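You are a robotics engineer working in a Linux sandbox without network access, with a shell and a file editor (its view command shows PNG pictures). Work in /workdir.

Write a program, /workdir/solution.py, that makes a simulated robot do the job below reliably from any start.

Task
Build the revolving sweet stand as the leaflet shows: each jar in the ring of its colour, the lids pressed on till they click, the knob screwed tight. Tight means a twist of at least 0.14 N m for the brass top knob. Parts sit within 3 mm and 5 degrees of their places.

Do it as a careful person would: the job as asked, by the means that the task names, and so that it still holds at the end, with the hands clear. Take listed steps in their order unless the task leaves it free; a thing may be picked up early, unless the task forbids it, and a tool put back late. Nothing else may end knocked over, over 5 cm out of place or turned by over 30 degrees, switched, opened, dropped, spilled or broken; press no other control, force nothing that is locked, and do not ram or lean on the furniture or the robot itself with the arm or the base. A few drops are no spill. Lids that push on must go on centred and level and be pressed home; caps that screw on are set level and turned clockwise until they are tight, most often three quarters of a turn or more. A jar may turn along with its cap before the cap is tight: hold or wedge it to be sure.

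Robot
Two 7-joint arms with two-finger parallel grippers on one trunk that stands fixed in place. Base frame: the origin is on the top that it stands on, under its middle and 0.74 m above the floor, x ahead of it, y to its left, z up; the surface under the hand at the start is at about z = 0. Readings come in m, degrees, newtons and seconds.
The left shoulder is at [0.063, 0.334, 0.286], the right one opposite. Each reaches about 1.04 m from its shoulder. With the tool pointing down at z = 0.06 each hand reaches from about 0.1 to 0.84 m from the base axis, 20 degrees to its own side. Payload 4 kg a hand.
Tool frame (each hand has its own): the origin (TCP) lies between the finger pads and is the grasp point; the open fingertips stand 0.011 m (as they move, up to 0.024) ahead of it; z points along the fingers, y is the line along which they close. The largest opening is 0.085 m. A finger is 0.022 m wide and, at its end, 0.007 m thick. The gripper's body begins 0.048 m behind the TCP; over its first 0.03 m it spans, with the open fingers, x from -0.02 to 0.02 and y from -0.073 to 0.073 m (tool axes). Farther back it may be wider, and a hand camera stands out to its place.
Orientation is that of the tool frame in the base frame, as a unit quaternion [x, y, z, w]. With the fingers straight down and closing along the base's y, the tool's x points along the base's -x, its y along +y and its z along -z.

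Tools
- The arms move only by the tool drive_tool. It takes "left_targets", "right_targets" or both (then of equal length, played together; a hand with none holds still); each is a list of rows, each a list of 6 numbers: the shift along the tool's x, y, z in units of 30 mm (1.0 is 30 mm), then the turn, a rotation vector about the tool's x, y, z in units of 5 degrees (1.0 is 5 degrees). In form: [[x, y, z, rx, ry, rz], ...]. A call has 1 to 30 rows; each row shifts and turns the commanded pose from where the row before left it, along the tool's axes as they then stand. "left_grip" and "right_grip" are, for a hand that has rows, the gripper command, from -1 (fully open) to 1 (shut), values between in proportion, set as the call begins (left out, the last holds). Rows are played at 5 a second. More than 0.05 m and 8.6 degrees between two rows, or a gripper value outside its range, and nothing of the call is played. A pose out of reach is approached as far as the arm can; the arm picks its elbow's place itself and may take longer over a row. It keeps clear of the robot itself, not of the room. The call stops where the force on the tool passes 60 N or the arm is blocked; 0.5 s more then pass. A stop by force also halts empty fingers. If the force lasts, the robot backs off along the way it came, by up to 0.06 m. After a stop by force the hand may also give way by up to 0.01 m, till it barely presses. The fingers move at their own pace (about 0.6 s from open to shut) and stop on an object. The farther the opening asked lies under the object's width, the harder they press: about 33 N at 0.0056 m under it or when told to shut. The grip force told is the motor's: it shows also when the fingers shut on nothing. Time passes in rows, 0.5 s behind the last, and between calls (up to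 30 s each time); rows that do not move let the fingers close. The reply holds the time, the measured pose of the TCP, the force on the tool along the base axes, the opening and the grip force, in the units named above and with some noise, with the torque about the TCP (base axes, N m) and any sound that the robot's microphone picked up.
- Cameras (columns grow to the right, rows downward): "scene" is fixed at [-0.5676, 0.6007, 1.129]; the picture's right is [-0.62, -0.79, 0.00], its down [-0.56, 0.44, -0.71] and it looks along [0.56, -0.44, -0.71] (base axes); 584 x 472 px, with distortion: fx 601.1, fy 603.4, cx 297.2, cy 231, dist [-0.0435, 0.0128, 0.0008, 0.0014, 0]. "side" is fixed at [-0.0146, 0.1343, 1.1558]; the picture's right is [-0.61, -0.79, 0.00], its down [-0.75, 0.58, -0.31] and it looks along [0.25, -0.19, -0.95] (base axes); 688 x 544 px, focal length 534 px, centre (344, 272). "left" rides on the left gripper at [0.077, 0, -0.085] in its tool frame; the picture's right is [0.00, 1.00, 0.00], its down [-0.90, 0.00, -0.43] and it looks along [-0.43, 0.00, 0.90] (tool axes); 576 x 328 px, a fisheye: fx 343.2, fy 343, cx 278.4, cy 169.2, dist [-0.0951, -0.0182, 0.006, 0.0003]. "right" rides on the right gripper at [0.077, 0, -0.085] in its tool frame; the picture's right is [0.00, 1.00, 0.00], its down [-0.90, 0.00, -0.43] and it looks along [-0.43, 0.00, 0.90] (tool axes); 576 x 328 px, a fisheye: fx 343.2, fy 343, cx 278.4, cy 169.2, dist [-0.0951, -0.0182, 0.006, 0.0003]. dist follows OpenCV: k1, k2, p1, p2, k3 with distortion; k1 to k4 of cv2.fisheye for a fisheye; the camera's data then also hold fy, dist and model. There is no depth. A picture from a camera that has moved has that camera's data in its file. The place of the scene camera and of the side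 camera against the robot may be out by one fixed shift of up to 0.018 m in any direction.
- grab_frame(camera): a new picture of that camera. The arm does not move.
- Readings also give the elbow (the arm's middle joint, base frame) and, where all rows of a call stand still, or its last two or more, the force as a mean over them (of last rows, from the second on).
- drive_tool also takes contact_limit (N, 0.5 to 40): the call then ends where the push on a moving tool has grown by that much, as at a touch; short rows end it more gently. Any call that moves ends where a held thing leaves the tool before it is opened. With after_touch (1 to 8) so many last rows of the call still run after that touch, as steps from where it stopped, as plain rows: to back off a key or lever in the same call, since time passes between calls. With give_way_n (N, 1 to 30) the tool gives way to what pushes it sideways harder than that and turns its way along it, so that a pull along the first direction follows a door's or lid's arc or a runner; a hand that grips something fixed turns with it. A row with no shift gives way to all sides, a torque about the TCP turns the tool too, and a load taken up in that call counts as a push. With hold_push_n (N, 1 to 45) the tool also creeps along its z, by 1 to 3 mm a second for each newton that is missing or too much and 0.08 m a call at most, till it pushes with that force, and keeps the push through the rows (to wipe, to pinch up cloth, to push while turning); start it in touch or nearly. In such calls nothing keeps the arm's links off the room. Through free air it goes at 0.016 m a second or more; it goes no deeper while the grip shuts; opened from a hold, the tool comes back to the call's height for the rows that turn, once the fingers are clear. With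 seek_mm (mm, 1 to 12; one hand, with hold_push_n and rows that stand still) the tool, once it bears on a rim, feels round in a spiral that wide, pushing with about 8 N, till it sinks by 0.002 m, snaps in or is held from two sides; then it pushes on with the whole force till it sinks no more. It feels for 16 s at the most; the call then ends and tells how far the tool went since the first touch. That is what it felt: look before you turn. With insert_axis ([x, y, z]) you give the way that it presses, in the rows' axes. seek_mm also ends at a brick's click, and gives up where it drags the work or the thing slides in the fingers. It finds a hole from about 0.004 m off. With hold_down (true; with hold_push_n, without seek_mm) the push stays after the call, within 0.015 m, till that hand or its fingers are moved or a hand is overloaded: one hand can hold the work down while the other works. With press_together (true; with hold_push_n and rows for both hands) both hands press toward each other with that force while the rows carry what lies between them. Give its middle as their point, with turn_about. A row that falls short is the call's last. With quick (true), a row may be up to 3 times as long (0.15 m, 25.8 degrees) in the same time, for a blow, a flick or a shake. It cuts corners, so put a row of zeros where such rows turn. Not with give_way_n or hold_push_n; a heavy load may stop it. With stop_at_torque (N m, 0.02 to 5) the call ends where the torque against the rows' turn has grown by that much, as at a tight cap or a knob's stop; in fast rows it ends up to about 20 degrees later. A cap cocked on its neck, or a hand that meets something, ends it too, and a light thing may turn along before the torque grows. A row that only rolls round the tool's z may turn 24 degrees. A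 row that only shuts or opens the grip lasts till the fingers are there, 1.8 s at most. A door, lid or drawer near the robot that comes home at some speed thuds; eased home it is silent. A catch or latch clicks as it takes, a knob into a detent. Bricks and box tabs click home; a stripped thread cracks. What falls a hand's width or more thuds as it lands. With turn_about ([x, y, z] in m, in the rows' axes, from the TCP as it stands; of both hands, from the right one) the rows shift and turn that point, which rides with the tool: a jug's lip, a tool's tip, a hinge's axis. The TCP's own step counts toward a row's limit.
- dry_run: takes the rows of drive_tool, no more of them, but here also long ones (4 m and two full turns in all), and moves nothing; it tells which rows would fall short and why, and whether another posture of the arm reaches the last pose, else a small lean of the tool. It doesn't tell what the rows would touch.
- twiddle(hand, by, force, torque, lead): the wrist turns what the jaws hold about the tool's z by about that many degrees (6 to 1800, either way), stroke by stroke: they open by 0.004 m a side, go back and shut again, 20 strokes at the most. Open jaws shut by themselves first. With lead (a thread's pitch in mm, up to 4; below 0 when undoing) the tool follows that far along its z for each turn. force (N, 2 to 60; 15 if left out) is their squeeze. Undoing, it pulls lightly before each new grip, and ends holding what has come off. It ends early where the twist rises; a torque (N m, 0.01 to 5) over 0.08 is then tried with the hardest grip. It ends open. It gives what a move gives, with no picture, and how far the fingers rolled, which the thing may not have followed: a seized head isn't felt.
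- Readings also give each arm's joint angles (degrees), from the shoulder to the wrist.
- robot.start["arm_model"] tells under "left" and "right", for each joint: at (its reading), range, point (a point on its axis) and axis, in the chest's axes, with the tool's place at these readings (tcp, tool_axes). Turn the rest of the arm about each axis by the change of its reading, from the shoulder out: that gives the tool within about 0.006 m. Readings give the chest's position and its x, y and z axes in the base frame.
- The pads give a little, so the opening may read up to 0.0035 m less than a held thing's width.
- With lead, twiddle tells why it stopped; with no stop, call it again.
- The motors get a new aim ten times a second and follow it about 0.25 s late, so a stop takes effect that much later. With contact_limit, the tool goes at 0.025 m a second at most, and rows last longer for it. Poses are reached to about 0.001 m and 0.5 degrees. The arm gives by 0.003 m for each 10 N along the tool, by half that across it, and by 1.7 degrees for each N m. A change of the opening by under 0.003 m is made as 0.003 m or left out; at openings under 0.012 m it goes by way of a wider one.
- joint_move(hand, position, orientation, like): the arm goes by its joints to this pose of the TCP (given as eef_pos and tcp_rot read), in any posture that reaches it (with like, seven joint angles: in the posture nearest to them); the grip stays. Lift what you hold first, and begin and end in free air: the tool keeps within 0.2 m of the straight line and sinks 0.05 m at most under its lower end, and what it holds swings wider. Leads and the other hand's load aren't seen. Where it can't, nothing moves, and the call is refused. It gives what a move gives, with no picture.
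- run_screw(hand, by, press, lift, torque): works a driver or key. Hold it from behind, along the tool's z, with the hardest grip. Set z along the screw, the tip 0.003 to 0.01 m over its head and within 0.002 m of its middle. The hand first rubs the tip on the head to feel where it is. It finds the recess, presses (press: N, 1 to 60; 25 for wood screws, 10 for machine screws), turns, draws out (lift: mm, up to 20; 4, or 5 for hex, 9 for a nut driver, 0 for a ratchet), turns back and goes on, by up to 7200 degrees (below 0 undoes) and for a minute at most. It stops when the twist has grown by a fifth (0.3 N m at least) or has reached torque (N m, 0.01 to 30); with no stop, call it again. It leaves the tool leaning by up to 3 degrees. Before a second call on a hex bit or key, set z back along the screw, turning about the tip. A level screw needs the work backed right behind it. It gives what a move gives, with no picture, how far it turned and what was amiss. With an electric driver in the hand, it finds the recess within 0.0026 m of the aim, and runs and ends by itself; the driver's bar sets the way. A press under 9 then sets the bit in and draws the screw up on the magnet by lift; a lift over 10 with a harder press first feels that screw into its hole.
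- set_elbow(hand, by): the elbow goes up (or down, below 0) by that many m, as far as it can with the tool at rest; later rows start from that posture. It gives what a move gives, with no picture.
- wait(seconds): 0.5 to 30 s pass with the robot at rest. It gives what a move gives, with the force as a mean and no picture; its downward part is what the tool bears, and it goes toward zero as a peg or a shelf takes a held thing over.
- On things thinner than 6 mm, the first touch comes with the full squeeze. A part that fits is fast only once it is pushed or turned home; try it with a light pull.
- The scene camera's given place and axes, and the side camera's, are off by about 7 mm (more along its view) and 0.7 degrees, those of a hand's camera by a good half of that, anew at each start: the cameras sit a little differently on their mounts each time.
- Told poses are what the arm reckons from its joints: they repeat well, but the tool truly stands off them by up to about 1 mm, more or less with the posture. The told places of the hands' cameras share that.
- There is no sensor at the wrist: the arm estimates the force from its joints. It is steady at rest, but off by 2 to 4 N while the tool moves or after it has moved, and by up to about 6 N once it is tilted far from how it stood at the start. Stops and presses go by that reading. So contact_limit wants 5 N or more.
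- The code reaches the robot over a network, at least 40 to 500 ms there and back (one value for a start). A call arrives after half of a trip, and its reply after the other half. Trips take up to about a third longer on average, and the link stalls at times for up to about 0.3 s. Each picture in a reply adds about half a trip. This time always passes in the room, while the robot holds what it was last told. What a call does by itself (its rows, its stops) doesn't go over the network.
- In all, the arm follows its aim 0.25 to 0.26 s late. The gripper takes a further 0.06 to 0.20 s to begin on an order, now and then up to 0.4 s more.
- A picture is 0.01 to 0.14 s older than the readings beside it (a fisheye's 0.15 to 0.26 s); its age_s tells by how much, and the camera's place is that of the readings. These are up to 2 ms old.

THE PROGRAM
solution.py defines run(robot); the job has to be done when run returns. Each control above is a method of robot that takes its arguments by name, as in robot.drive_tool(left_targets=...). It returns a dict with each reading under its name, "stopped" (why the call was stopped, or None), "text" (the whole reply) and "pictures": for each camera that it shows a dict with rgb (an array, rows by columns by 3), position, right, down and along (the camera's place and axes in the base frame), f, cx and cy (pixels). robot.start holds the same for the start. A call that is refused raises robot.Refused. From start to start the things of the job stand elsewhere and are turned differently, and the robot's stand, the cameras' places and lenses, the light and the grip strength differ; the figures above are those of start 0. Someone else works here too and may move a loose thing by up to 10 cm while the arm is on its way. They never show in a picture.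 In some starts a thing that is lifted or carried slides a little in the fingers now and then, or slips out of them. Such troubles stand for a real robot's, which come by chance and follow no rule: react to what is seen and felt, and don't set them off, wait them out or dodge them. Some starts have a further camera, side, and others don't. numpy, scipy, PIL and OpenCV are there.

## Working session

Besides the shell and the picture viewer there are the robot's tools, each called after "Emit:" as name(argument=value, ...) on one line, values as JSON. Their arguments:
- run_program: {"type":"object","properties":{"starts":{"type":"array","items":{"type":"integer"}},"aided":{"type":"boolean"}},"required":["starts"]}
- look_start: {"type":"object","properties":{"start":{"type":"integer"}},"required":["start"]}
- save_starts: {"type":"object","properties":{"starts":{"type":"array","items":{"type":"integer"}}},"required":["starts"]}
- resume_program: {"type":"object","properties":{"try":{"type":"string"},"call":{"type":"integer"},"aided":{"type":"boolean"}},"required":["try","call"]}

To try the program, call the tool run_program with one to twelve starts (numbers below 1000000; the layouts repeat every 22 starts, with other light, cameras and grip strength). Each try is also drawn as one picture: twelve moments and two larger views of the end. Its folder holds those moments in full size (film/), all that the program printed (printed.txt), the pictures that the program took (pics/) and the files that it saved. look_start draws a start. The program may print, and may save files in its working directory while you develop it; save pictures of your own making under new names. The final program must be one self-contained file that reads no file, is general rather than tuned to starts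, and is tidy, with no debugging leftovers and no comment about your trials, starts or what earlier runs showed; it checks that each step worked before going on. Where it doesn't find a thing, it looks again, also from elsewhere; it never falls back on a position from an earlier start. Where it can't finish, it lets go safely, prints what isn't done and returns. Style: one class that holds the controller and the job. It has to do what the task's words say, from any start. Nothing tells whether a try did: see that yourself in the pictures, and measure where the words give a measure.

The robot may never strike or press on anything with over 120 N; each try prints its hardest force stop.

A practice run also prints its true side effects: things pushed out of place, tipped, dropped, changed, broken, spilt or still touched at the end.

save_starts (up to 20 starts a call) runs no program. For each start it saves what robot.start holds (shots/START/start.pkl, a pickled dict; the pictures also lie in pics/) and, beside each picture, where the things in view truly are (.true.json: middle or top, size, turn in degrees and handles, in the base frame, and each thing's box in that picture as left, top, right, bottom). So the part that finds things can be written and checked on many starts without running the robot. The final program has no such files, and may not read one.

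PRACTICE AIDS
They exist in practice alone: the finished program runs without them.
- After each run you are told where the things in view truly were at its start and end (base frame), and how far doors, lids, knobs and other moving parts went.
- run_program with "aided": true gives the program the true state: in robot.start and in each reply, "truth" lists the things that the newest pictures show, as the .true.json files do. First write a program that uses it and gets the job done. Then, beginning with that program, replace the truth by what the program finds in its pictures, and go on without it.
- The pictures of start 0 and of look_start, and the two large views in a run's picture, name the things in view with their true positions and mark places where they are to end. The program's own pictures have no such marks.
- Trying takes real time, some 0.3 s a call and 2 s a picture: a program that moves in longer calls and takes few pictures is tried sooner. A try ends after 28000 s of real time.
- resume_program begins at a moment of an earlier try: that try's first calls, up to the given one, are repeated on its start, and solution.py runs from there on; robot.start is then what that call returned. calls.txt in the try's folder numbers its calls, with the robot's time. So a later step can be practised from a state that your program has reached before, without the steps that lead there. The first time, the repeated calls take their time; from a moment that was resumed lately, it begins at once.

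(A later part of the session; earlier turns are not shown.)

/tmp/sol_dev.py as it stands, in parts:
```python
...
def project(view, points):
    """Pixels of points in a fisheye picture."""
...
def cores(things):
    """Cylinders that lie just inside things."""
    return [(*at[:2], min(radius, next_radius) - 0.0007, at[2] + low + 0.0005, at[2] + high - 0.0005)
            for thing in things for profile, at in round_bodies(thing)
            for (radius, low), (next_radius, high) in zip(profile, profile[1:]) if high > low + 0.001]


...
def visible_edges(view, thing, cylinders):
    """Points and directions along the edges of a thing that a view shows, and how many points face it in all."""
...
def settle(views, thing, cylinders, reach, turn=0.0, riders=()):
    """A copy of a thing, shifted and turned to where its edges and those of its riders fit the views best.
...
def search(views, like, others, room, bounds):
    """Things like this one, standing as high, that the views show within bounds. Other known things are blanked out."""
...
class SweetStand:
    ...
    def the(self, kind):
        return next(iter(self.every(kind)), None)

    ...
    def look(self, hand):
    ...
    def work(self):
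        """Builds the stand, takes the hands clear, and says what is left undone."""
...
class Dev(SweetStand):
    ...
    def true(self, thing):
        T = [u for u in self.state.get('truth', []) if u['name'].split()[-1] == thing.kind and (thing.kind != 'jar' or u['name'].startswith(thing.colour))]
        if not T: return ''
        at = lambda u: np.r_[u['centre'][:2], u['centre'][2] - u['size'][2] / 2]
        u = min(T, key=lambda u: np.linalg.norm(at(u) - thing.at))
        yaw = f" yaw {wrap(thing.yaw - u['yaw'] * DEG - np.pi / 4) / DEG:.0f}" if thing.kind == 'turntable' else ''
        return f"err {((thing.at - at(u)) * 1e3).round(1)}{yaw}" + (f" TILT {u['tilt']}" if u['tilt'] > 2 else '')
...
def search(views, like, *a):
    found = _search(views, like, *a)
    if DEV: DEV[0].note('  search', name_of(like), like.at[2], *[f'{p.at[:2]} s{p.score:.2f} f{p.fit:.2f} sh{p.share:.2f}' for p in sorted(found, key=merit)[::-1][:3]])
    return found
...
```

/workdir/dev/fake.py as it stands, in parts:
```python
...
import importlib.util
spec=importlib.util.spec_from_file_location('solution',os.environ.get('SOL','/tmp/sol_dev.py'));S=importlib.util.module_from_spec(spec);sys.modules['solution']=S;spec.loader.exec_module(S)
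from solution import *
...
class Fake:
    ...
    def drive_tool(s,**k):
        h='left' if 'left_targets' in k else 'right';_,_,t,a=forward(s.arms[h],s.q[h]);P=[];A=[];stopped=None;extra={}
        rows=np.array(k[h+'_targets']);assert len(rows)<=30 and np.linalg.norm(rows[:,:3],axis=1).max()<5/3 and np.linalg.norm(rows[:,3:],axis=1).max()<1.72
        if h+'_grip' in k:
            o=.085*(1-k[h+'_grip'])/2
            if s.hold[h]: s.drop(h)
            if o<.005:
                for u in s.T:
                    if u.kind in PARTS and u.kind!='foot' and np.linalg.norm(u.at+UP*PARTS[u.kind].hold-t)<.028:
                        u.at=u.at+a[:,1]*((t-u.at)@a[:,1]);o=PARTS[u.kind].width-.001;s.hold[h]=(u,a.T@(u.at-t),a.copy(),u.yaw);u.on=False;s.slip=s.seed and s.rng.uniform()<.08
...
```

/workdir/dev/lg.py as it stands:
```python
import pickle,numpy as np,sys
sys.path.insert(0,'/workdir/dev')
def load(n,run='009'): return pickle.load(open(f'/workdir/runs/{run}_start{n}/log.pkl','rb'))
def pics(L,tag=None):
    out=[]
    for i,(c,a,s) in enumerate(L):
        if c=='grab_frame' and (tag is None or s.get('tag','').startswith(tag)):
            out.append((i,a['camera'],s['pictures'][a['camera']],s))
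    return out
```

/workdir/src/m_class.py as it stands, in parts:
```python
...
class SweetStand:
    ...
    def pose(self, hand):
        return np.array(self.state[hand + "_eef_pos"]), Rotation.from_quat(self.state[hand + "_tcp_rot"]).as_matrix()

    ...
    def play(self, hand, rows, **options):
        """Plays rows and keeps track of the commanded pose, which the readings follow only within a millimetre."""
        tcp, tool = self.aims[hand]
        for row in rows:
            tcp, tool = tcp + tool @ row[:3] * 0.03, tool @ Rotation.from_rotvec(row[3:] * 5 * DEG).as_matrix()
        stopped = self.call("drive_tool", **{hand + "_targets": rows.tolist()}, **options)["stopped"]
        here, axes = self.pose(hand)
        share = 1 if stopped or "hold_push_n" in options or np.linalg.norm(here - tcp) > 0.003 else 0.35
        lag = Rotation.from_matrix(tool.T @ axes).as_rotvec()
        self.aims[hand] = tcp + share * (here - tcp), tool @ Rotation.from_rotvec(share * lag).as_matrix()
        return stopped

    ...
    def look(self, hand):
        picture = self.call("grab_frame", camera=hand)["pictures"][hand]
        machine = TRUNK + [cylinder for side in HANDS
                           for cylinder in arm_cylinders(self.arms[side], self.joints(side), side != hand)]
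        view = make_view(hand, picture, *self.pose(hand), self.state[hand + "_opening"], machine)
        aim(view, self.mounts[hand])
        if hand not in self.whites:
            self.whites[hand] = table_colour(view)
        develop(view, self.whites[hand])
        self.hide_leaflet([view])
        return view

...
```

View /workdir/runs/012_start0/film.png

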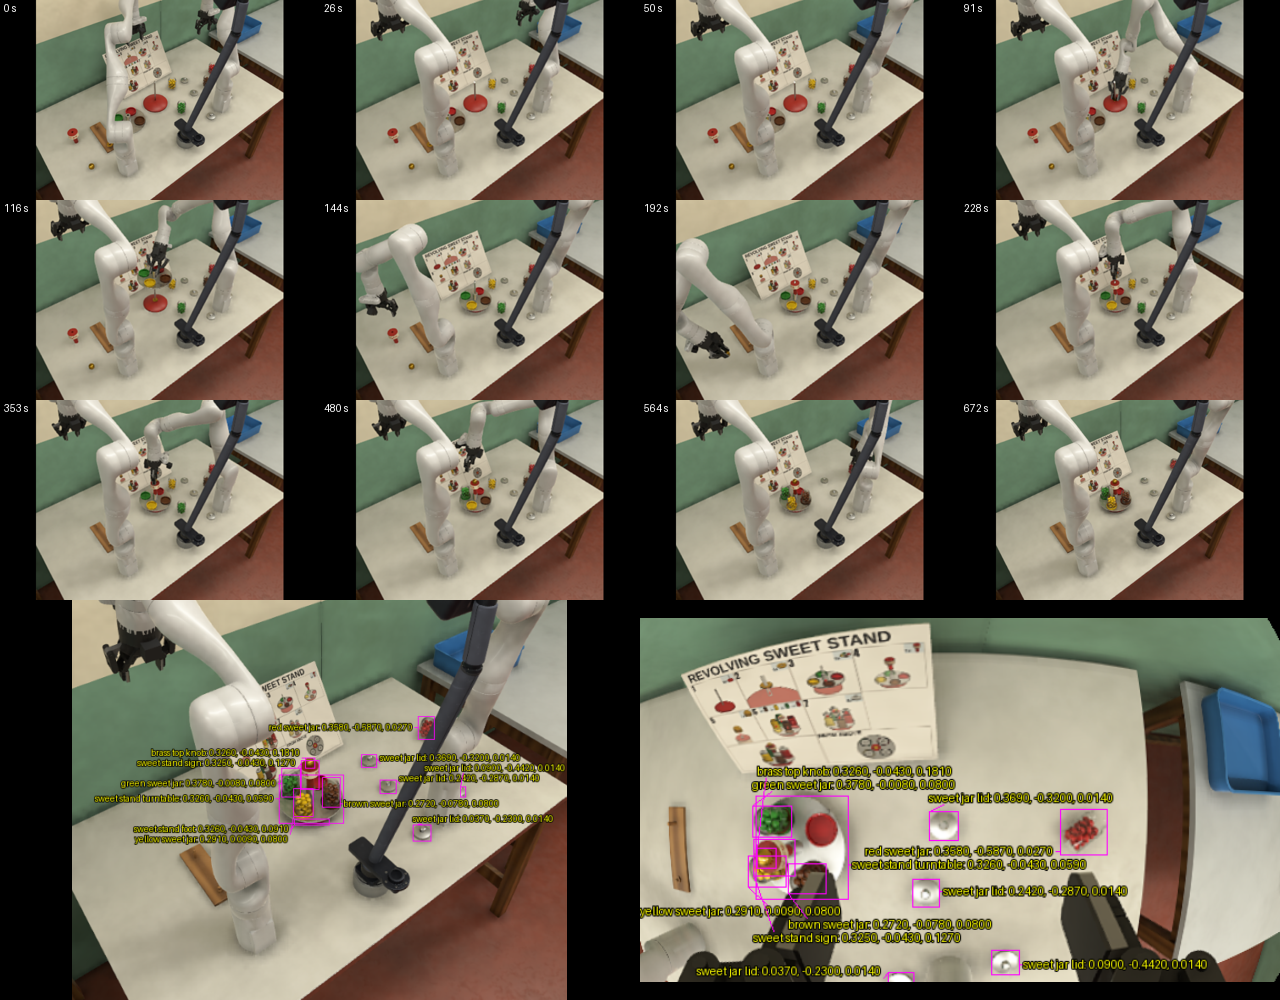

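```bash
cd /workdir; cat > dev/digest.py <<'EOF'
"""Prints the unusual lines of traces."""
import sys,re,glob
for f in sorted(glob.glob(f'/workdir/runs/{sys.argv[1]}_start*/trace.txt')):
    if sys.argv[2:] and f.split('start')[1].split('/')[0] not in sys.argv[2:]: continue
    print('#####',f.split('/')[3]);n=0
    for l in open(f):
        b=l[11:].strip();l=l[:5]+b
        odd=(b.startswith(('hunt','put_back','regrip','set_aside','REFUSED','Traceback','stand_up')) or '-> False' in b and not b.startswith('=make_room') or b.startswith(('adjusted','=take')) and '-> None' in b
             or b.startswith('.') and not re.search(r"\['contact_limit'\].*(push|contact|touch)|torque asked",b) and 'snap' not in b)
        if odd and n<25: print(re.sub(r'\s+',' ',l)[:int(200)]);n+=1
EOF
python3 dev/digest.py 012 3 5 8 12 14 18 21; python3 dev/events.py runs/012_start{0,3,5,8,12,14,18,21} | cut -c1-220
```

```text
##### 012_start12
 34 . drive_tool ['contact_limit'] stopped in row 8 (right hand): the force on the tool changed by as much as was asked; the commanded pose now l None
 36 . drive_tool ['contact_limit'] stopped in row 13 (right hand): the force on the tool changed by as much as was asked; the commanded pose now None
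 51 measure_stand [1] -> False <foot [0.15 0.128 0. ] err [ 0.7 -1.5 0. ]> (0.0s)
 52 measure_stand [1] -> False <foot [0.15 0.128 0. ] err [ 0.7 -1.5 0. ]> (0.0s)
 54 . drive_tool ['contact_limit'] stopped in row 10 (left hand): the force on the tool changed by as much as was asked; the commanded pose now l None
 56 . drive_tool ['contact_limit'] stopped in row 14 (left hand): the force on the tool changed by as much as was asked; the commanded pose now l None
 72 . drive_tool ['contact_limit'] stopped in row 24 (left hand): the force on the tool changed by as much as was asked; the commanded pose now l None
 88 . drive_tool ['contact_limit'] stopped in row 7 (left hand): the force on the tool changed by as much as was asked; the commanded pose now li None
 112 . drive_tool ['contact_limit'] stopped in row 8 (left hand): the force on the tool changed by as much as was asked; the commanded pose now li None
 128 . drive_tool ['contact_limit'] stopped in row 8 (left hand): the force on the tool changed by as much as was asked; the commanded pose now li None
 145 . drive_tool ['contact_limit'] stopped in row 8 (right hand): the force on the tool changed by as much as was asked; the commanded pose now l None
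 161 . drive_tool ['contact_limit'] stopped in row 8 (right hand): the force on the tool changed by as much as was asked; the commanded pose now l None
 179 . drive_tool ['contact_limit'] stopped in row 8 (left hand): the force on the tool changed by as much as was asked; the commanded pose now li None
 198 . drive_tool ['contact_limit'] stopped in row 8 (right hand): the force on the tool changed by as much as was asked; the commanded pose now l None
 216 . drive_tool ['contact_limit'] stopped in row 8 (right hand): the force on the tool changed by as much as was asked; the commanded pose now l None
 235 . drive_tool ['contact_limit'] stopped in row 8 (right hand): the force on the tool changed by as much as was asked; the commanded pose now l None
##### 012_start14
 21 locate [10] <lid [ 0.083 -0.147 0. ] err [0.9 0.1 0. ]> [-0.12 1.05 -0.72 0.72] -> False (0.8s)
 21 locate [10] <lid [ 0.083 -0.147 0. ] err [0.9 0.1 0. ]> [-0.12 1.05 -0.72 0.72] -> False (0.8s)
 21 hunt <lid [ 0.083 -0.147 0. ] err [0.9 0.1 0. ]>
 23 hunt <lid [ 0.083 -0.147 0. ] err [0.9 0.1 0. ]>
 38 . drive_tool ['contact_limit'] stopped in row 6 (right hand): the force on the tool changed by as much as was asked; the commanded pose now l None
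 40 . drive_tool ['contact_limit'] stopped in row 14 (right hand): the force on the tool passed its limit at 60 N (the readings are from after th None
 55 measure_stand [1] -> False <foot [ 0.301 -0.001 0. ] err [ 0.6 -0.7 0. ]> (0.0s)
 56 measure_stand [1] -> False <foot [ 0.301 -0.001 0. ] err [ 0.6 -0.7 0. ]> (0.0s)
 59 . drive_tool ['contact_limit'] stopped in row 2 (left hand): the force on the tool changed by as much as was asked; the commanded pose now li None
 72 . drive_tool [] stopped in row 5 (right hand): the held thing left the tool; the commanded pose is now the measured one None
 72 put_back <right t0 h150 r-30 c0.0 to [0.301 0.002 0.084] <sign [0.114 0.212 0.082] err [ 1.2 3.5 81.2]> op 0.0>
 74 hunt <sign [0.114 0.212 0. ] err [ 1.2 3.5 -0.5]>
 76 =take [24]<right t0 h150 r-30 c0.0 to [0.301 0.002 0.084] <sign [0.115 0.208 0. ] err [ 1.7 -0.6 -0.5]> op 0.0653> -> None (0.5s)
 88 . drive_tool ['contact_limit'] stopped in row 24 (right hand): the force on the tool changed by as much as was asked; the commanded pose now None
 92 set_aside [48]<left t45 h270 r-75 c2.3 to [0.26 0.18 0. ] <knob [0.223 0.47 0. ] err [-1.1 2.2 -5. ] TILT 24> op 0.0403>
 104 . drive_tool ['contact_limit'] stopped in row 7 (left hand): the force on the tool changed by as much as was asked; the commanded pose now li None
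 119 . drive_tool ['contact_limit'] stopped in row 7 (right hand): the force on the tool changed by as much as was asked; the commanded pose now l None
 135 locate [1] <lid [ 0.28 -0.139 0. ] err [-0.3 0.4 0. ]> [ 0.16 0.4 -0.259 -0.019] -> False (0.0s)
 143 . drive_tool ['contact_limit'] stopped in row 8 (right hand): the force on the tool changed by as much as was asked; the commanded pose now l None
 159 . drive_tool ['contact_limit'] stopped in row 8 (right hand): the force on the tool changed by as much as was asked; the commanded pose now l None
 175 . drive_tool ['contact_limit'] stopped in row 8 (right hand): the force on the tool changed by as much as was asked; the commanded pose now l None
 193 . drive_tool ['contact_limit'] stopped in row 8 (left hand): the force on the tool changed by as much as was asked; the commanded pose now li None
 209 . drive_tool ['contact_limit'] stopped in row 8 (left hand): the force on the tool changed by as much as was asked; the commanded pose now li None
 227 . drive_tool ['contact_limit'] stopped in row 8 (left hand): the force on the tool changed by as much as was asked; the commanded pose now li None
 245 . drive_tool ['contact_limit'] stopped in row 8 (left hand): the force on the tool changed by as much as was asked; the commanded pose now li None
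##### 012_start18
 32 measure_stand [1] -> False <foot [ 0.172 -0.106 0. ] err [-0.2 1. 0. ]> (0.0s)
 33 measure_stand [1] -> False <foot [ 0.172 -0.106 0. ] err [-0.2 1. 0. ]> (0.0s)
 35 . drive_tool ['contact_limit'] stopped in row 8 (right hand): the force on the tool changed by as much as was asked; the commanded pose now l None
 37 . drive_tool ['contact_limit'] stopped in row 13 (right hand): the force on the tool passed its limit at 60 N (the readings are from after th None
 52 measure_stand [1] -> False <foot [ 0.171 -0.106 0. ] err [-0.6 0.7 0. ]> (0.0s)
 53 measure_stand [1] -> False <foot [ 0.171 -0.106 0. ] err [-0.6 0.7 0. ]> (0.0s)
 56 . drive_tool ['contact_limit'] stopped in row 2 (left hand): the force on the tool changed by as much as was asked; the commanded pose now li None
 72 . drive_tool ['contact_limit'] stopped in row 24 (left hand): the force on the tool changed by as much as was asked; the commanded pose now l None
 89 . drive_tool ['contact_limit'] stopped in row 7 (right hand): the force on the tool changed by as much as was asked; the commanded pose now l None
 114 . drive_tool ['contact_limit'] stopped in row 8 (left hand): the force on the tool changed by as much as was asked; the commanded pose now li None
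 130 . drive_tool ['contact_limit'] stopped in row 8 (left hand): the force on the tool changed by as much as was asked; the commanded pose now li None
 146 . drive_tool ['contact_limit'] stopped in row 8 (left hand): the force on the tool changed by as much as was asked; the commanded pose now li None
 163 . drive_tool ['contact_limit'] stopped in row 8 (right hand): the force on the tool changed by as much as was asked; the commanded pose now l None
 181 . drive_tool ['contact_limit'] stopped in row 8 (left hand): the force on the tool changed by as much as was asked; the commanded pose now li None
 198 . drive_tool ['contact_limit'] stopped in row 8 (left hand): the force on the tool changed by as much as was asked; the commanded pose now li None
 218 . drive_tool ['contact_limit'] stopped in row 8 (left hand): the force on the tool changed by as much as was asked; the commanded pose now li None
##### 012_start21
 34 . drive_tool ['contact_limit'] stopped in row 8 (right hand): the force on the tool changed by as much as was asked; the commanded pose now l None
 36 . drive_tool ['contact_limit'] stopped in row 13 (right hand): the force on the tool changed by as much as was asked; the commanded pose now None
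 50 measure_stand [1] -> False <foot [ 0.307 -0.094 0. ] err [0.5 0.1 0. ]> (0.0s)
 51 measure_stand [1] -> False <foot [ 0.307 -0.094 0. ] err [0.5 0.1 0. ]> (0.0s)
 54 . drive_tool ['contact_limit'] stopped in row 2 (right hand): the force on the tool changed by as much as was asked; the commanded pose now l None
 70 . drive_tool ['contact_limit'] stopped in row 24 (right hand): the force on the tool changed by as much as was asked; the commanded pose now None
 87 . drive_tool ['contact_limit'] stopped in row 7 (left hand): the force on the tool changed by as much as was asked; the commanded pose now li None
 110 . drive_tool ['contact_limit'] stopped in row 8 (left hand): the force on the tool changed by as much as was asked; the commanded pose now li None
 126 . drive_tool ['contact_limit'] stopped in row 8 (left hand): the force on the tool changed by as much as was asked; the commanded pose now li None
 143 . drive_tool ['contact_limit'] stopped in row 8 (right hand): the force on the tool changed by as much as was asked; the commanded pose now l None
 159 . drive_tool ['contact_limit'] stopped in row 8 (right hand): the force on the tool changed by as much as was asked; the commanded pose now l None
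 176 . drive_tool ['contact_limit'] stopped in row 8 (left hand): the force on the tool changed by as much as was asked; the commanded pose now li None
 195 . drive_tool ['contact_limit'] stopped in row 8 (right hand): the force on the tool changed by as much as was asked; the commanded pose now l None
 214 . drive_tool ['contact_limit'] stopped in row 8 (left hand): the force on the tool changed by as much as was asked; the commanded pose now li None
 232 . drive_tool ['contact_limit'] stopped in row 8 (right hand): the force on the tool changed by as much as was asked; the commanded pose now l None
##### 012_start3
 23 locate [10] <lid [ 0.233 -0.55 0. ] err [ 1.7 -0.4 0. ]> [-0.12 1.05 -0.72 0.72] -> False (0.7s)
 23 hunt <lid [ 0.233 -0.55 0. ] err [ 1.7 -0.4 0. ]>
 36 measure_stand [1] -> False <foot [ 0.186 -0.141 0. ] err [-0.1 -1.2 0. ]> (0.0s)
 37 measure_stand [1] -> False <foot [ 0.186 -0.141 0. ] err [-0.1 -1.2 0. ]> (0.0s)
 39 . drive_tool ['contact_limit'] stopped in row 8 (right hand): the force on the tool changed by as much as was asked; the commanded pose now l None
 41 . drive_tool ['contact_limit'] stopped in row 12 (right hand): the force on the tool changed by as much as was asked; the commanded pose now None
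 56 measure_stand [1] -> False <foot [ 0.187 -0.14 0. ] err [ 0.6 -0.1 0. ]> (0.0s)
 57 measure_stand [1] -> False <foot [ 0.187 -0.14 0. ] err [ 0.6 -0.1 0. ]> (0.0s)
 59 . drive_tool ['contact_limit'] stopped in row 24 (left hand): the force on the tool changed by as much as was asked; the commanded pose now l None
 60 . drive_tool ['hold_push_n', 'insert_axis', 'seek_mm'] stopped in row 4 (left hand): it sank and bears again, or is held from two sides; the commanded pose is now th None
 76 . drive_tool ['contact_limit'] stopped in row 24 (left hand): the force on the tool changed by as much as was asked; the commanded pose now l None
 95 . drive_tool ['contact_limit'] stopped in row 7 (right hand): the force on the tool changed by as much as was asked; the commanded pose now l None
 110 adjusted <right t15 h150 r30 c0.4 to [ 0.25 -0.134 0.039] <green jar [ 0.364 -0.293 0. ] err [0.7 0.1 0. ]> op 0.0753> -> None (0.0s)
 111 =take [24]<right t15 h150 r30 c0.4 to [ 0.25 -0.134 0.039] <green jar [ 0.364 -0.293 0. ] err [0.7 0.1 0. ]> op 0.0753> -> None (0.2s)
 123 . drive_tool ['contact_limit'] stopped in row 8 (right hand): the force on the tool changed by as much as was asked; the commanded pose now l None
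 139 . drive_tool ['contact_limit'] stopped in row 8 (right hand): the force on the tool changed by as much as was asked; the commanded pose now l None
 156 . drive_tool ['contact_limit'] stopped in row 8 (right hand): the force on the tool changed by as much as was asked; the commanded pose now l None
 163 set_aside [48]<right t15 h135 r90 c0.9 to [0.34 0. 0. ] <brown jar [ 0.271 -0.448 0. ] err [1.3 0.2 0. ]> op 0.0651>
 175 . drive_tool ['contact_limit'] stopped in row 8 (right hand): the force on the tool changed by as much as was asked; the commanded pose now l None
 190 . drive_tool ['contact_limit'] stopped in row 8 (left hand): the force on the tool changed by as much as was asked; the commanded pose now li None
 207 . drive_tool ['contact_limit'] stopped in row 8 (right hand): the force on the tool changed by as much as was asked; the commanded pose now l None
 212 set_aside [48]<left t-30 h45 r45 c1.4 to [0.44 0. 0. ] <lid [ 0.14 -0.443 0. ] err [ 1.5 -1.9 0. ]> op 0.0648>
 225 . drive_tool ['contact_limit'] stopped in row 8 (left hand): the force on the tool changed by as much as was asked; the commanded pose now li None
 240 . drive_tool ['contact_limit'] stopped in row 8 (right hand): the force on the tool changed by as much as was asked; the commanded pose now l None
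 258 . drive_tool ['contact_limit'] stopped in row 8 (right hand): the force on the tool changed by as much as was asked; the commanded pose now l None
##### 012_start5
 34 . drive_tool ['contact_limit'] stopped in row 9 (left hand): the force on the tool changed by as much as was asked; the commanded pose now li None
 36 . drive_tool ['contact_limit'] stopped in row 13 (left hand): the force on the tool changed by as much as was asked; the commanded pose now l None
 51 measure_stand [1] -> False <foot [0.6 0.097 0. ] err [-0.6 1.2 0. ]> (0.0s)
 52 measure_stand [1] -> False <foot [0.6 0.097 0. ] err [-0.6 1.2 0. ]> (0.0s)
 54 . drive_tool ['contact_limit'] stopped in row 9 (right hand): the force on the tool changed by as much as was asked; the commanded pose now l None
 56 =seat <right t40 h0 r-15 c1.2 to [0.6 0.097 0.034] <turntable [0.602 0.095 0.029] err [ 1.4 -1.1 -4.9] yaw -1> op 0.0264> [0.6 0.097 0.034] -> False (0.1s)
 58 measure_stand [1] -> False <foot [0.6 0.097 0. ] err [-0.6 1.2 0. ]> (0.0s)
 59 measure_stand [1] -> False <foot [0.6 0.097 0. ] err [-0.6 1.2 0. ]> (0.0s)
 61 . drive_tool ['contact_limit'] stopped in row 8 (right hand): the force on the tool changed by as much as was asked; the commanded pose now l None
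 63 =seat <right t40 h0 r-15 c1.2 to [0.6 0.097 0.034] <turntable [0.6 0.095 0.031] err [-0.6 -1.7 -3. ] yaw -1> op 0.0264> [0.6 0.097 0.034] -> False (0.0s)
 64 put_back <right t40 h0 r-15 c1.2 to [0.6 0.097 0.034] <turntable [0.6 0.095 0.206] err [-1.6 -1. -2.8] yaw -1> op 0.0264>
 66 . drive_tool ['contact_limit'] stopped in row 9 (right hand): the force on the tool changed by as much as was asked; the commanded pose now l None
 83 measure_stand [1] -> False <foot [0.601 0.096 0. ] err [0.1 0.5 0. ]> (0.0s)
 84 measure_stand [1] -> False <foot [0.601 0.096 0. ] err [0.1 0.5 0. ]> (0.0s)
 87 . drive_tool ['contact_limit'] stopped in row 2 (right hand): the force on the tool changed by as much as was asked; the commanded pose now l None
 107 . drive_tool ['contact_limit'] stopped in row 24 (right hand): the force on the tool changed by as much as was asked; the commanded pose now None
 124 . drive_tool ['contact_limit'] stopped in row 7 (left hand): the force on the tool changed by as much as was asked; the commanded pose now li None
 148 . drive_tool ['contact_limit'] stopped in row 8 (left hand): the force on the tool changed by as much as was asked; the commanded pose now li None
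 157 adjusted <right t15 h105 r15 c0.4 to [0.631 0.04 0.039] <brown jar [ 0.698 -0.118 0. ] err [ 0.4 -1.1 0. ]> op 0.0753> -> None (0.0s)
 158 =take [24]<right t15 h105 r15 c0.4 to [0.631 0.04 0.039] <brown jar [ 0.698 -0.118 0. ] err [ 0.4 -1.1 0. ]> op 0.0753> -> None (0.2s)
 170 . drive_tool ['contact_limit'] stopped in row 8 (right hand): the force on the tool changed by as much as was asked; the commanded pose now l None
 187 . drive_tool ['contact_limit'] stopped in row 8 (left hand): the force on the tool changed by as much as was asked; the commanded pose now li None
 193 REFUSED joint_move it found no way there; nothing moved
 206 . drive_tool ['contact_limit'] stopped in row 8 (right hand): the force on the tool changed by as much as was asked; the commanded pose now l None
 225 . drive_tool ['contact_limit'] stopped in row 8 (right hand): the force on the tool changed by as much as was asked; the commanded pose now l None
##### 012_start8
 22 locate [10] <board [0.252 0.638 0. ] > [-0.12 1.05 -0.72 0.72] 1.3500 -> False (0.6s)
 22 hunt <board [0.252 0.638 0. ] >
 24 locate [10] <washer [0.249 0.637 0. ] err [ 74.7 -2.8 -18. ]> [-0.12 1.05 -0.72 0.72] -> False (0.0s)
 24 locate [10] <lid [ 0.319 -0.002 0. ] err [0.1 1. 0. ]> [-0.12 1.05 -0.72 0.72] -> False (0.8s)
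 24 hunt <washer [0.249 0.637 0. ] err [ 74.7 -2.8 -18. ]>
 26 hunt <lid [ 0.319 -0.002 0. ] err [0.1 1. 0. ]>
 42 . drive_tool ['contact_limit'] stopped in row 8 (left hand): the force on the tool changed by as much as was asked; the commanded pose now li None
 44 . drive_tool ['contact_limit'] stopped in row 12 (left hand): the force on the tool changed by as much as was asked; the commanded pose now l None
 59 measure_stand [1] -> False <foot [0.211 0.156 0. ] err [0.6 0.5 0. ]> (0.0s)
 60 measure_stand [1] -> False <foot [0.211 0.156 0. ] err [0.6 0.5 0. ]> (0.0s)
 63 . drive_tool ['contact_limit'] stopped in row 2 (right hand): the force on the tool changed by as much as was asked; the commanded pose now l None
 80 . drive_tool ['contact_limit'] stopped in row 23 (left hand): the force on the tool changed by as much as was asked; the commanded pose now l None
 97 . drive_tool ['contact_limit'] stopped in row 7 (left hand): the force on the tool changed by as much as was asked; the commanded pose now li None
 120 . drive_tool ['contact_limit'] stopped in row 8 (left hand): the force on the tool changed by as much as was asked; the commanded pose now li None
 133 . drive_tool [] stopped in row 5 (right hand): the held thing left the tool; the commanded pose is now the measured one None
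 133 put_back <right t-15 h150 r30 c1.6 to [0.162 0.198 0.039] <yellow jar [0.434 0.061 0.102] err [ 0.1 3.8 102.2]> op 0.0124>
 135 hunt <yellow jar [0.434 0.061 0. ] err [0.1 3.8 0. ]>
 137 =take [12]<right t-15 h150 r30 c1.7 to [0.162 0.198 0.039] <yellow jar [0.434 0.057 0. ] err [-0.5 0.2 0. ]> op 0.0649> -> None (0.5s)
 149 . drive_tool ['contact_limit'] stopped in row 8 (right hand): the force on the tool changed by as much as was asked; the commanded pose now l None
 162 . drive_tool [] stopped in row 5 (left hand): the held thing left the tool; the commanded pose is now the measured one None
 162 put_back <left t30 h195 r30 c0.7 to [0.252 0.206 0.039] <green jar [ 0.129 -0.202 0.09 ] err [-1.1 -4.1 89.8]> op 0.0>
 164 hunt <green jar [ 0.129 -0.202 0. ] err [-1.1 -4.1 0. ]>
 166 =take [12]<left t30 h195 r30 c1.0 to [0.252 0.206 0.039] <green jar [ 0.131 -0.197 0. ] err [1.5 0.6 0. ]> op 0.0649> -> None (0.4s)
 178 . drive_tool ['contact_limit'] stopped in row 8 (left hand): the force on the tool changed by as much as was asked; the commanded pose now li None
 195 . drive_tool ['contact_limit'] stopped in row 8 (right hand): the force on the tool changed by as much as was asked; the commanded pose now l None
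-- runs/012_start0 grip 33.2 33.2
170 t 567.7 SLIP red sweet jar [ 52.84  -70.496 145.367] [0.318, -0.527, 0.041] [0.358, -0.587, 0.027] tilt 0 90 tcp z 0.2002 stopped in row 7 (right hand): the held thing left the tool; the commanded pose is now the mea
-- runs/012_start3 grip 35.6 35.3
109 drive_tool t 474.4 JUMP green sweet jar [0.361, -0.235, 0.041] -> [0.363, -0.291, 0.041] 0 dyaw 2.0 hand dist [0.79, 0.08]
-- runs/012_start5 grip 27.4 27.5
50 t 127.7 SLIP sweet stand turntable [4.969 0.09  5.38 ] [0.366, 0.034, 0.236] [0.599, 0.099, 0.229] tilt 0 2 tcp z 0.2556 None 0.0264 []
57 t 150.7 SLIP sweet stand foot [113.314  -2.174 139.188] [0.601, 0.096, 0.091] [0.601, 0.096, 0.091] tilt 0 0 tcp z 0.254 None 0.0264 []
57 t 150.7 SLIP brass thrust washer [113.28   -1.198 139.22 ] [0.601, 0.096, 0.032] [0.601, 0.097, 0.032] tilt 0 0 tcp z 0.254 None 0.0264 []
57 t 150.7 SLIP sweet stand turntable [-0.231  0.372  3.412] [0.601, 0.096, 0.059] [0.602, 0.098, 0.236] tilt 0 0 tcp z 0.254 None 0.0264 []
64 t 169.5 SLIP sweet stand foot [111.781   0.162 134.87 ] [0.601, 0.096, 0.091] [0.601, 0.096, 0.091] tilt 0 0 tcp z 0.2516 None 0.0264 []
64 t 169.5 SLIP brass thrust washer [111.583   0.237 135.033] [0.601, 0.097, 0.032] [0.601, 0.097, 0.032] tilt 0 0 tcp z 0.2516 None 0.0264 []
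156 drive_tool t 567.7 JUMP brown sweet jar [0.644, -0.099, 0.041] -> [0.695, -0.116, 0.041] 0 dyaw 7.0 hand dist [0.75, 0.08]
-- runs/012_start8 grip 33.3 33.4
133 t 498.4 SLIP yellow sweet jar [-24.807   2.777  99.138] [0.434, 0.06, 0.041] [0.434, 0.057, 0.041] tilt 0 0 tcp z 0.162 stopped in row 5 (right hand): the held thing left the tool; the commanded pose is now the measu
162 t 555.4 SLIP green sweet jar [46.159 -1.061 77.522] [0.13, -0.2, 0.041] [0.13, -0.198, 0.041] tilt 0 0 tcp z 0.1501 stopped in row 5 (left hand): the held thing left the tool; the commanded pose is now the measured o
-- runs/012_start12 grip 26.6 26.3
-- runs/012_start14 grip 27.5 27.3
72 t 161.8 SLIP sweet stand sign [ 0.393  3.349 81.691] [0.114, 0.212, 0.043] [0.113, 0.209, 0.043] tilt 0 0 tcp z 0.1583 stopped in row 5 (right hand): the held thing left the tool; the commanded pose is now the measure
-- runs/012_start18 grip 39.6 39.4
-- runs/012_start21 grip 33.2 33.3
```

```bash
cd /workdir; sed -i 's/(push|contact|touch)/(changed by as much)/' dev/digest.py; cat > dev/calls.py <<'EOF'
"""calls.py run start from to [thing]: the calls of a logged run with forces and the truth of a thing."""
import sys;sys.path.insert(0,'/workdir/dev')
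from lg import *
np.set_printoptions(precision=4,suppress=True,linewidth=200)
run,n,a,b=sys.argv[1:5];L=load(n,run)
for i in range(int(a),int(b)+1):
    c,k,s=L[i];h=k.get('hand') or k.get('camera') or ('left' if 'left_targets' in k else 'right')
    T=[(t['centre'],t['tilt']) for t in s.get('truth',[]) if sys.argv[5:] and sys.argv[5] in t['name']]
    T=sorted(T,key=lambda t:np.linalg.norm(np.subtract(t[0],s[h+'_eef_pos'])))[:1]
    print(i,c[:5],h[0],len(k.get(h+'_targets',[])),*[f'{x[:7]}={v}' for x,v in k.items() if x in('contact_limit','hold_push_n','seek_mm',h+'_grip','by')],s[h+'_eef_pos'],'F',s[h+'_force'],'op',s[h+'_opening'],*T,(s['stopped'] or '').split('): ')[-1][:45],s['heard'] or '')
EOF
python3 dev/calls.py 012 14 37 41 washer; python3 dev/calls.py 012 18 34 38 washer; python3 dev/calls.py 012 21 33 37 washer;  python3 dev/calls.py 012 5 48 64 turntable; python3 dev/calls.py 012 21 52 55 turntable; python3 dev/calls.py 012 3 58 61 turntable
```

```text
37 drive r 1 [0.3019, -0.0078, 0.2239] F [1.0, -0.5, -2.5] op 0.0304 ([0.299, 0.002, 0.207], 0)  
38 drive r 30 contact=8 [0.3023, -0.0074, 0.2006] F [1.4, -2.0, -0.3] op 0.0304 ([0.3, 0.002, 0.184], 1) the force on the tool changed by as much as w 
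39 drive r 4 hold_pu=10 seek_mm=5 [0.302, -0.0097, 0.1205] F [1.9, -1.2, 0.3] op 0.0304 ([0.299, 0.0, 0.104], 1)  
40 drive r 14 contact=12 [0.3029, -0.0106, 0.0557] F [2.8, -0.3, -0.6] op 0.0304 ([0.3, -0.001, 0.039], 0) the force on the tool passed its limit at 60  
41 drive r 1 right_g=-0.011764705882352677 [0.3028, -0.0107, 0.0549] F [1.8, -1.6, -1.0] op 0.0435 ([0.3, -0.001, 0.032], 0)  
34 drive r 1 [0.1792, -0.1093, 0.2256] F [0.4, -1.2, -1.3] op 0.0316 ([0.171, -0.105, 0.207], 0)  
35 drive r 30 contact=8 [0.1788, -0.1099, 0.19] F [0.7, -1.4, 0.8] op 0.0316 ([0.171, -0.105, 0.172], 1) the force on the tool changed by as much as w 
36 drive r 4 hold_pu=10 seek_mm=5 [0.1795, -0.111, 0.1105] F [0.3, -0.9, 0.7] op 0.0316 ([0.171, -0.107, 0.092], 1)  
37 drive r 13 contact=12 [0.1801, -0.1119, 0.0552] F [1.3, -0.5, 2.2] op 0.0307 ([0.171, -0.107, 0.037], 1) the force on the tool passed its limit at 60  
38 drive r 1 right_g=-0.011764705882352677 [0.1801, -0.112, 0.055] F [1.0, -0.1, 0.7] op 0.0428 ([0.171, -0.107, 0.032], 0)  
33 drive r 1 [0.3116, -0.1012, 0.2245] F [1.4, -1.3, 0.4] op 0.0307 ([0.306, -0.092, 0.207], 1)  
34 drive r 30 contact=8 [0.3116, -0.1016, 0.1889] F [1.3, -2.5, 1.0] op 0.0304 ([0.306, -0.093, 0.172], 7) the force on the tool changed by as much as w 
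35 drive r 4 hold_pu=10 seek_mm=5 [0.3123, -0.1028, 0.1092] F [1.0, -1.4, 1.5] op 0.0304 ([0.307, -0.094, 0.093], 8)  
36 drive r 13 contact=12 [0.3126, -0.1028, 0.055] F [1.1, -2.9, 2.2] op 0.0304 ([0.307, -0.094, 0.039], 9) the force on the tool changed by as much as w 
37 drive r 1 right_g=-0.011764705882352677 [0.3126, -0.1028, 0.055] F [0.8, -2.8, 1.6] op 0.0436 ([0.308, -0.095, 0.032], 0)  
48 drive r 1 right_g=1.0 [0.361, 0.0342, 0.045] F [-1.1, 0.1, -0.2] op 0.0267 ([0.366, 0.035, 0.025], 0)  
49 drive r 10 [0.3609, 0.0328, 0.2553] F [-0.4, -0.4, -5.7] op 0.0267 ([0.366, 0.034, 0.236], 0)  
50 drive r 7 [0.594, 0.0989, 0.2556] F [-1.3, 0.5, -5.9] op 0.0264 ([0.599, 0.099, 0.229], 2)  
51 grab_ r 0 [0.594, 0.0989, 0.2556] F [-1.3, 0.5, -5.9] op 0.0264 ([0.599, 0.099, 0.229], 2)  
52 grab_ l 0 [0.3751, 0.3287, 0.6001] F [-2.0, 1.5, 2.0] op 0.0435 ([0.599, 0.099, 0.229], 2)  
53 drive r 1 [0.5939, 0.0988, 0.2557] F [-1.4, 0.4, -6.1] op 0.0264 ([0.599, 0.099, 0.23], 2)  
54 drive r 30 contact=8 [0.5949, 0.097, 0.218] F [-0.8, -2.1, -6.3] op 0.0264 ([0.6, 0.097, 0.192], 2) the force on the tool changed by as much as w 
55 drive r 4 hold_pu=10 seek_mm=5 [0.5961, 0.0968, 0.14] F [-0.3, -4.4, -4.4] op 0.0264 ([0.601, 0.097, 0.114], 0)  
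56 drive r 13 contact=12 [0.5964, 0.0965, 0.0745] F [1.1, -4.6, -0.9] op 0.0264 ([0.601, 0.096, 0.059], 0)  
57 drive r 8 [0.5951, 0.0987, 0.254] F [0.9, 0.0, -6.1] op 0.0264 ([0.602, 0.098, 0.236], 0)  
58 grab_ r 0 [0.5951, 0.0987, 0.254] F [0.9, 0.0, -6.1] op 0.0264 ([0.602, 0.098, 0.236], 0)  
59 grab_ l 0 [0.375, 0.3287, 0.6] F [-1.8, 1.3, 2.0] op 0.0435 ([0.602, 0.098, 0.236], 0)  
60 drive r 1 [0.5938, 0.1004, 0.2533] F [0.3, 0.4, -5.6] op 0.0264 ([0.6, 0.1, 0.235], 0)  
61 drive r 30 contact=8 [0.5946, 0.0987, 0.2223] F [-0.1, -0.4, -4.5] op 0.0264 ([0.601, 0.098, 0.205], 1) the force on the tool changed by as much as w 
62 drive r 4 hold_pu=10 seek_mm=5 [0.5947, 0.0965, 0.1419] F [-0.2, -0.2, -4.9] op 0.0264 ([0.601, 0.096, 0.125], 1)  
63 drive r 13 contact=12 [0.5944, 0.0969, 0.0764] F [1.6, -2.1, 2.2] op 0.0264 ([0.601, 0.097, 0.059], 0)  
64 drive r 7 [0.5944, 0.0966, 0.2516] F [-0.3, 0.4, -6.6] op 0.0264 ([0.602, 0.096, 0.234], 0)  
52 drive r 1 [0.3111, -0.0981, 0.2548] F [0.5, -1.2, -4.3] op 0.0277 ([0.307, -0.094, 0.235], 0)  
53 drive r 30 contact=8 [0.3117, -0.098, 0.0809] F [0.3, -1.7, -3.7] op 0.0277 ([0.307, -0.094, 0.061], 0)  
54 drive r 2 contact=8 [0.3122, -0.0986, 0.0794] F [0.9, -0.6, -2.9] op 0.0264 ([0.309, -0.095, 0.064], 0) the force on the tool changed by as much as w 
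55 drive r 1 right_g=0.05882352941176472 [0.3121, -0.0984, 0.0794] F [1.1, -1.3, 1.9] op 0.0403 ([0.308, -0.095, 0.059], 0)  
58 drive l 1 [0.1925, -0.1388, 0.2557] F [0.4, -0.9, -4.4] op 0.0275 ([0.188, -0.14, 0.235], 0)  
59 drive l 30 contact=8 [0.1911, -0.1388, 0.1234] F [-1.5, -3.1, -5.5] op 0.0265 ([0.187, -0.14, 0.103], 0) the force on the tool changed by as much as w 
60 drive l 4 hold_pu=10 seek_mm=5 [0.1923, -0.1386, 0.071] F [1.5, -1.4, -2.2] op 0.0265 ([0.186, -0.14, 0.059], 0) it sank and bears again, or is held from two  
61 drive l 1 left_gr=0.05882352941176472 [0.1924, -0.1387, 0.0712] F [1.5, -0.7, -0.2] op 0.0405 ([0.186, -0.14, 0.059], 0)  
```

```bash
cd /workdir; cat > dev/show.py <<'EOF'
"""show.py out cols run:start:call ... : montage of logged pictures."""
import sys;sys.path.insert(0,'/workdir/dev')
from lg import *;import cv2
out=[];C={}
for a in sys.argv[3:]:
    run,n,i=a.split(':')
    if (run,n) not in C: C={(run,n):load(n,run)}
    c,k,s=C[run,n][int(i)];im=np.ascontiguousarray(s['pictures'][k['camera']]['rgb']);cv2.putText(im,a,(4,16),0,.55,(0,0,255),2);out.append(im)
n=int(sys.argv[2]);out+=[0*out[0]]*(-len(out)%n)
cv2.imwrite(f'/workdir/v/{sys.argv[1]}.png',np.vstack([np.hstack(out[i:i+n]) for i in range(0,len(out),n)])[...,::-1])
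EOF
python3 dev/show.py a 2 012:21:50 012:21:51 012:5:51 012:5:52 012:18:32 012:18:33 012:3:36 012:3:37
```

```text
(no output)
```

View /workdir/v/a.png

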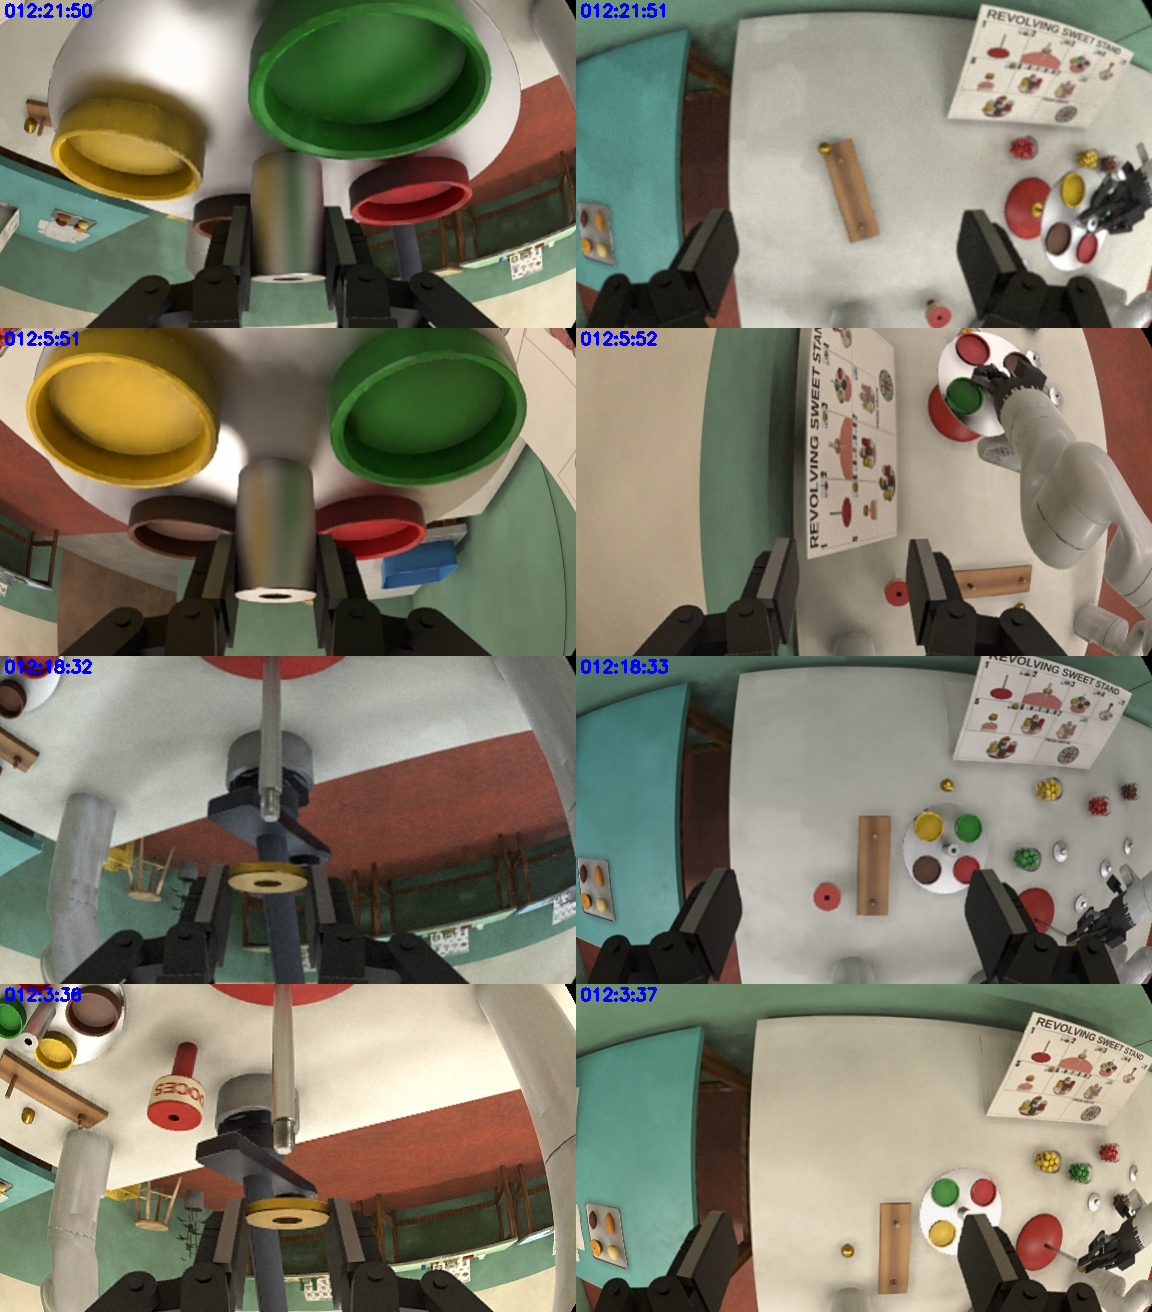

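```bash
cd /workdir; cat > dev/replay.py <<'EOF'
"""Replays a logged run with its own code up to a call; gives the controller, on the current code."""
import sys,os,importlib.util;sys.path.insert(0,'/workdir/dev')
from lg import *
def module(path,name):
    spec=importlib.util.spec_from_file_location(name,path);m=importlib.util.module_from_spec(spec);sys.modules[name]=m;spec.loader.exec_module(m);return m
S=module('/tmp/sol_dev.py','solution')
from solution import *
class Halt(BaseException):pass
def replay(run,n,hook):
    """hook(i, controller) is called before call i; raise Halt to stop"""
    os.makedirs('/tmp/rp',exist_ok=True);os.chdir('/tmp/rp');L=load(n,run);O=module(f'/workdir/runs/{run}_start{n}/solution.py','old')
    refused=[int(l.split()[0]) for l in open(f'/workdir/runs/{run}_start{n}/trace.txt') if 'REFUSED' in l]
    class R:
        class Refused(Exception):pass
        start=L[0][2];i=0;k=0
        def __getattr__(s,c):
            def f(**a):
                s.k+=1
                if s.k in refused: raise s.Refused('')
                s.i+=1;hook(s.i,d,L);assert L[s.i][0]==c,(s.i,c,L[s.i][0]);return dict(L[s.i][2])
            return f
    d=O.Dev(R())
    try:d.work()
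    except Halt:pass
    return d,L
def current(d,L,i):
    """a copy of the controller on the current code whose next call gives log entry i"""
    import copy
    e=S.Dev.__new__(S.Dev);e.__dict__.update(d.__dict__);e.things=copy.deepcopy(d.things);e.state=dict(d.state);e.out=open('/dev/null','w');e.log=[];e.stand_views=list(d.stand_views)
    class R:
        Refused=Exception
        def grab_frame(s,camera): return dict(L[s.i][2])
    e.robot=R();e.robot.i=i;return e
def view_at(e,L,i): e.robot.i=i;e.state.update(L[i][2]);return e.look(L[i][1]['camera'])
def overlay(v,things,cyl=(),z=2):
    im=cv2.resize(np.uint8(v.rgb*(.6+.4*v.clear[...,None])),None,fx=z,fy=z,interpolation=cv2.INTER_CUBIC)
    for t in things:
        for q in project(v,visible_edges(v,t,cyl)[0]): cv2.circle(im,tuple(np.int32(q*z+(z-1)/2+.5)),1,(0,0,255),-1)
    return im
def save(name,ims,n=2):
    ims=list(ims)+[0*ims[0]]*(-len(ims)%n);cv2.imwrite(f'/workdir/v/{name}.png',np.vstack([np.hstack(ims[i:i+n]) for i in range(0,len(ims),n)])[...,::-1])
EOF
cat > /tmp/t.py <<'EOF'
import sys;sys.path.insert(0,'/workdir/dev')
from replay import *
ims=[]
for n,c in ((21,50),(18,32),(3,36)):
    def hook(i,d,L):
        if i==c: raise Halt
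    d,L=replay('012',n,hook);e=current(d,L,c);F=e.the('foot')
    V=[view_at(e,L,c),view_at(e,L,c+1)]
    for vs in ([V[0]],[V[1]],e.stand_views,e.stand_views+V):
        s=settle(vs,F,cores(e.things),.004);print(n,len(vs),'%.2f %.2f'%(s.fit,s.share),e.true(s))
    ims+=[overlay(v,[F],cores(e.things),1) for v in V]
save('a',ims)
EOF
OMP_NUM_THREADS=1 python3 /tmp/t.py
```

```text
21 1 0.00 0.00 err [0.5 0.1 0. ]
21 1 0.96 0.32 err [-0.2 -0.5  0. ]
21 1 0.00 0.00 err [0.5 0.1 0. ]
21 3 0.96 0.32 err [-0.2 -0.5  0. ]
18 1 1.08 0.27 err [0.9 0.3 0. ]
18 1 1.37 0.10 err [-2.7 -3.6  0. ]
18 0 0.00 0.00 err [-0.2  1.   0. ]
18 2 1.01 0.27 err [0.4 0.6 0. ]
3 1 1.19 0.29 err [0.2 0.1 0. ]
3 1 1.51 0.25 err [-0.3 -2.8  0. ]
3 0 0.00 0.00 err [-0.1 -1.2  0. ]
3 2 1.19 0.29 err [0.2 0.1 0. ]
```

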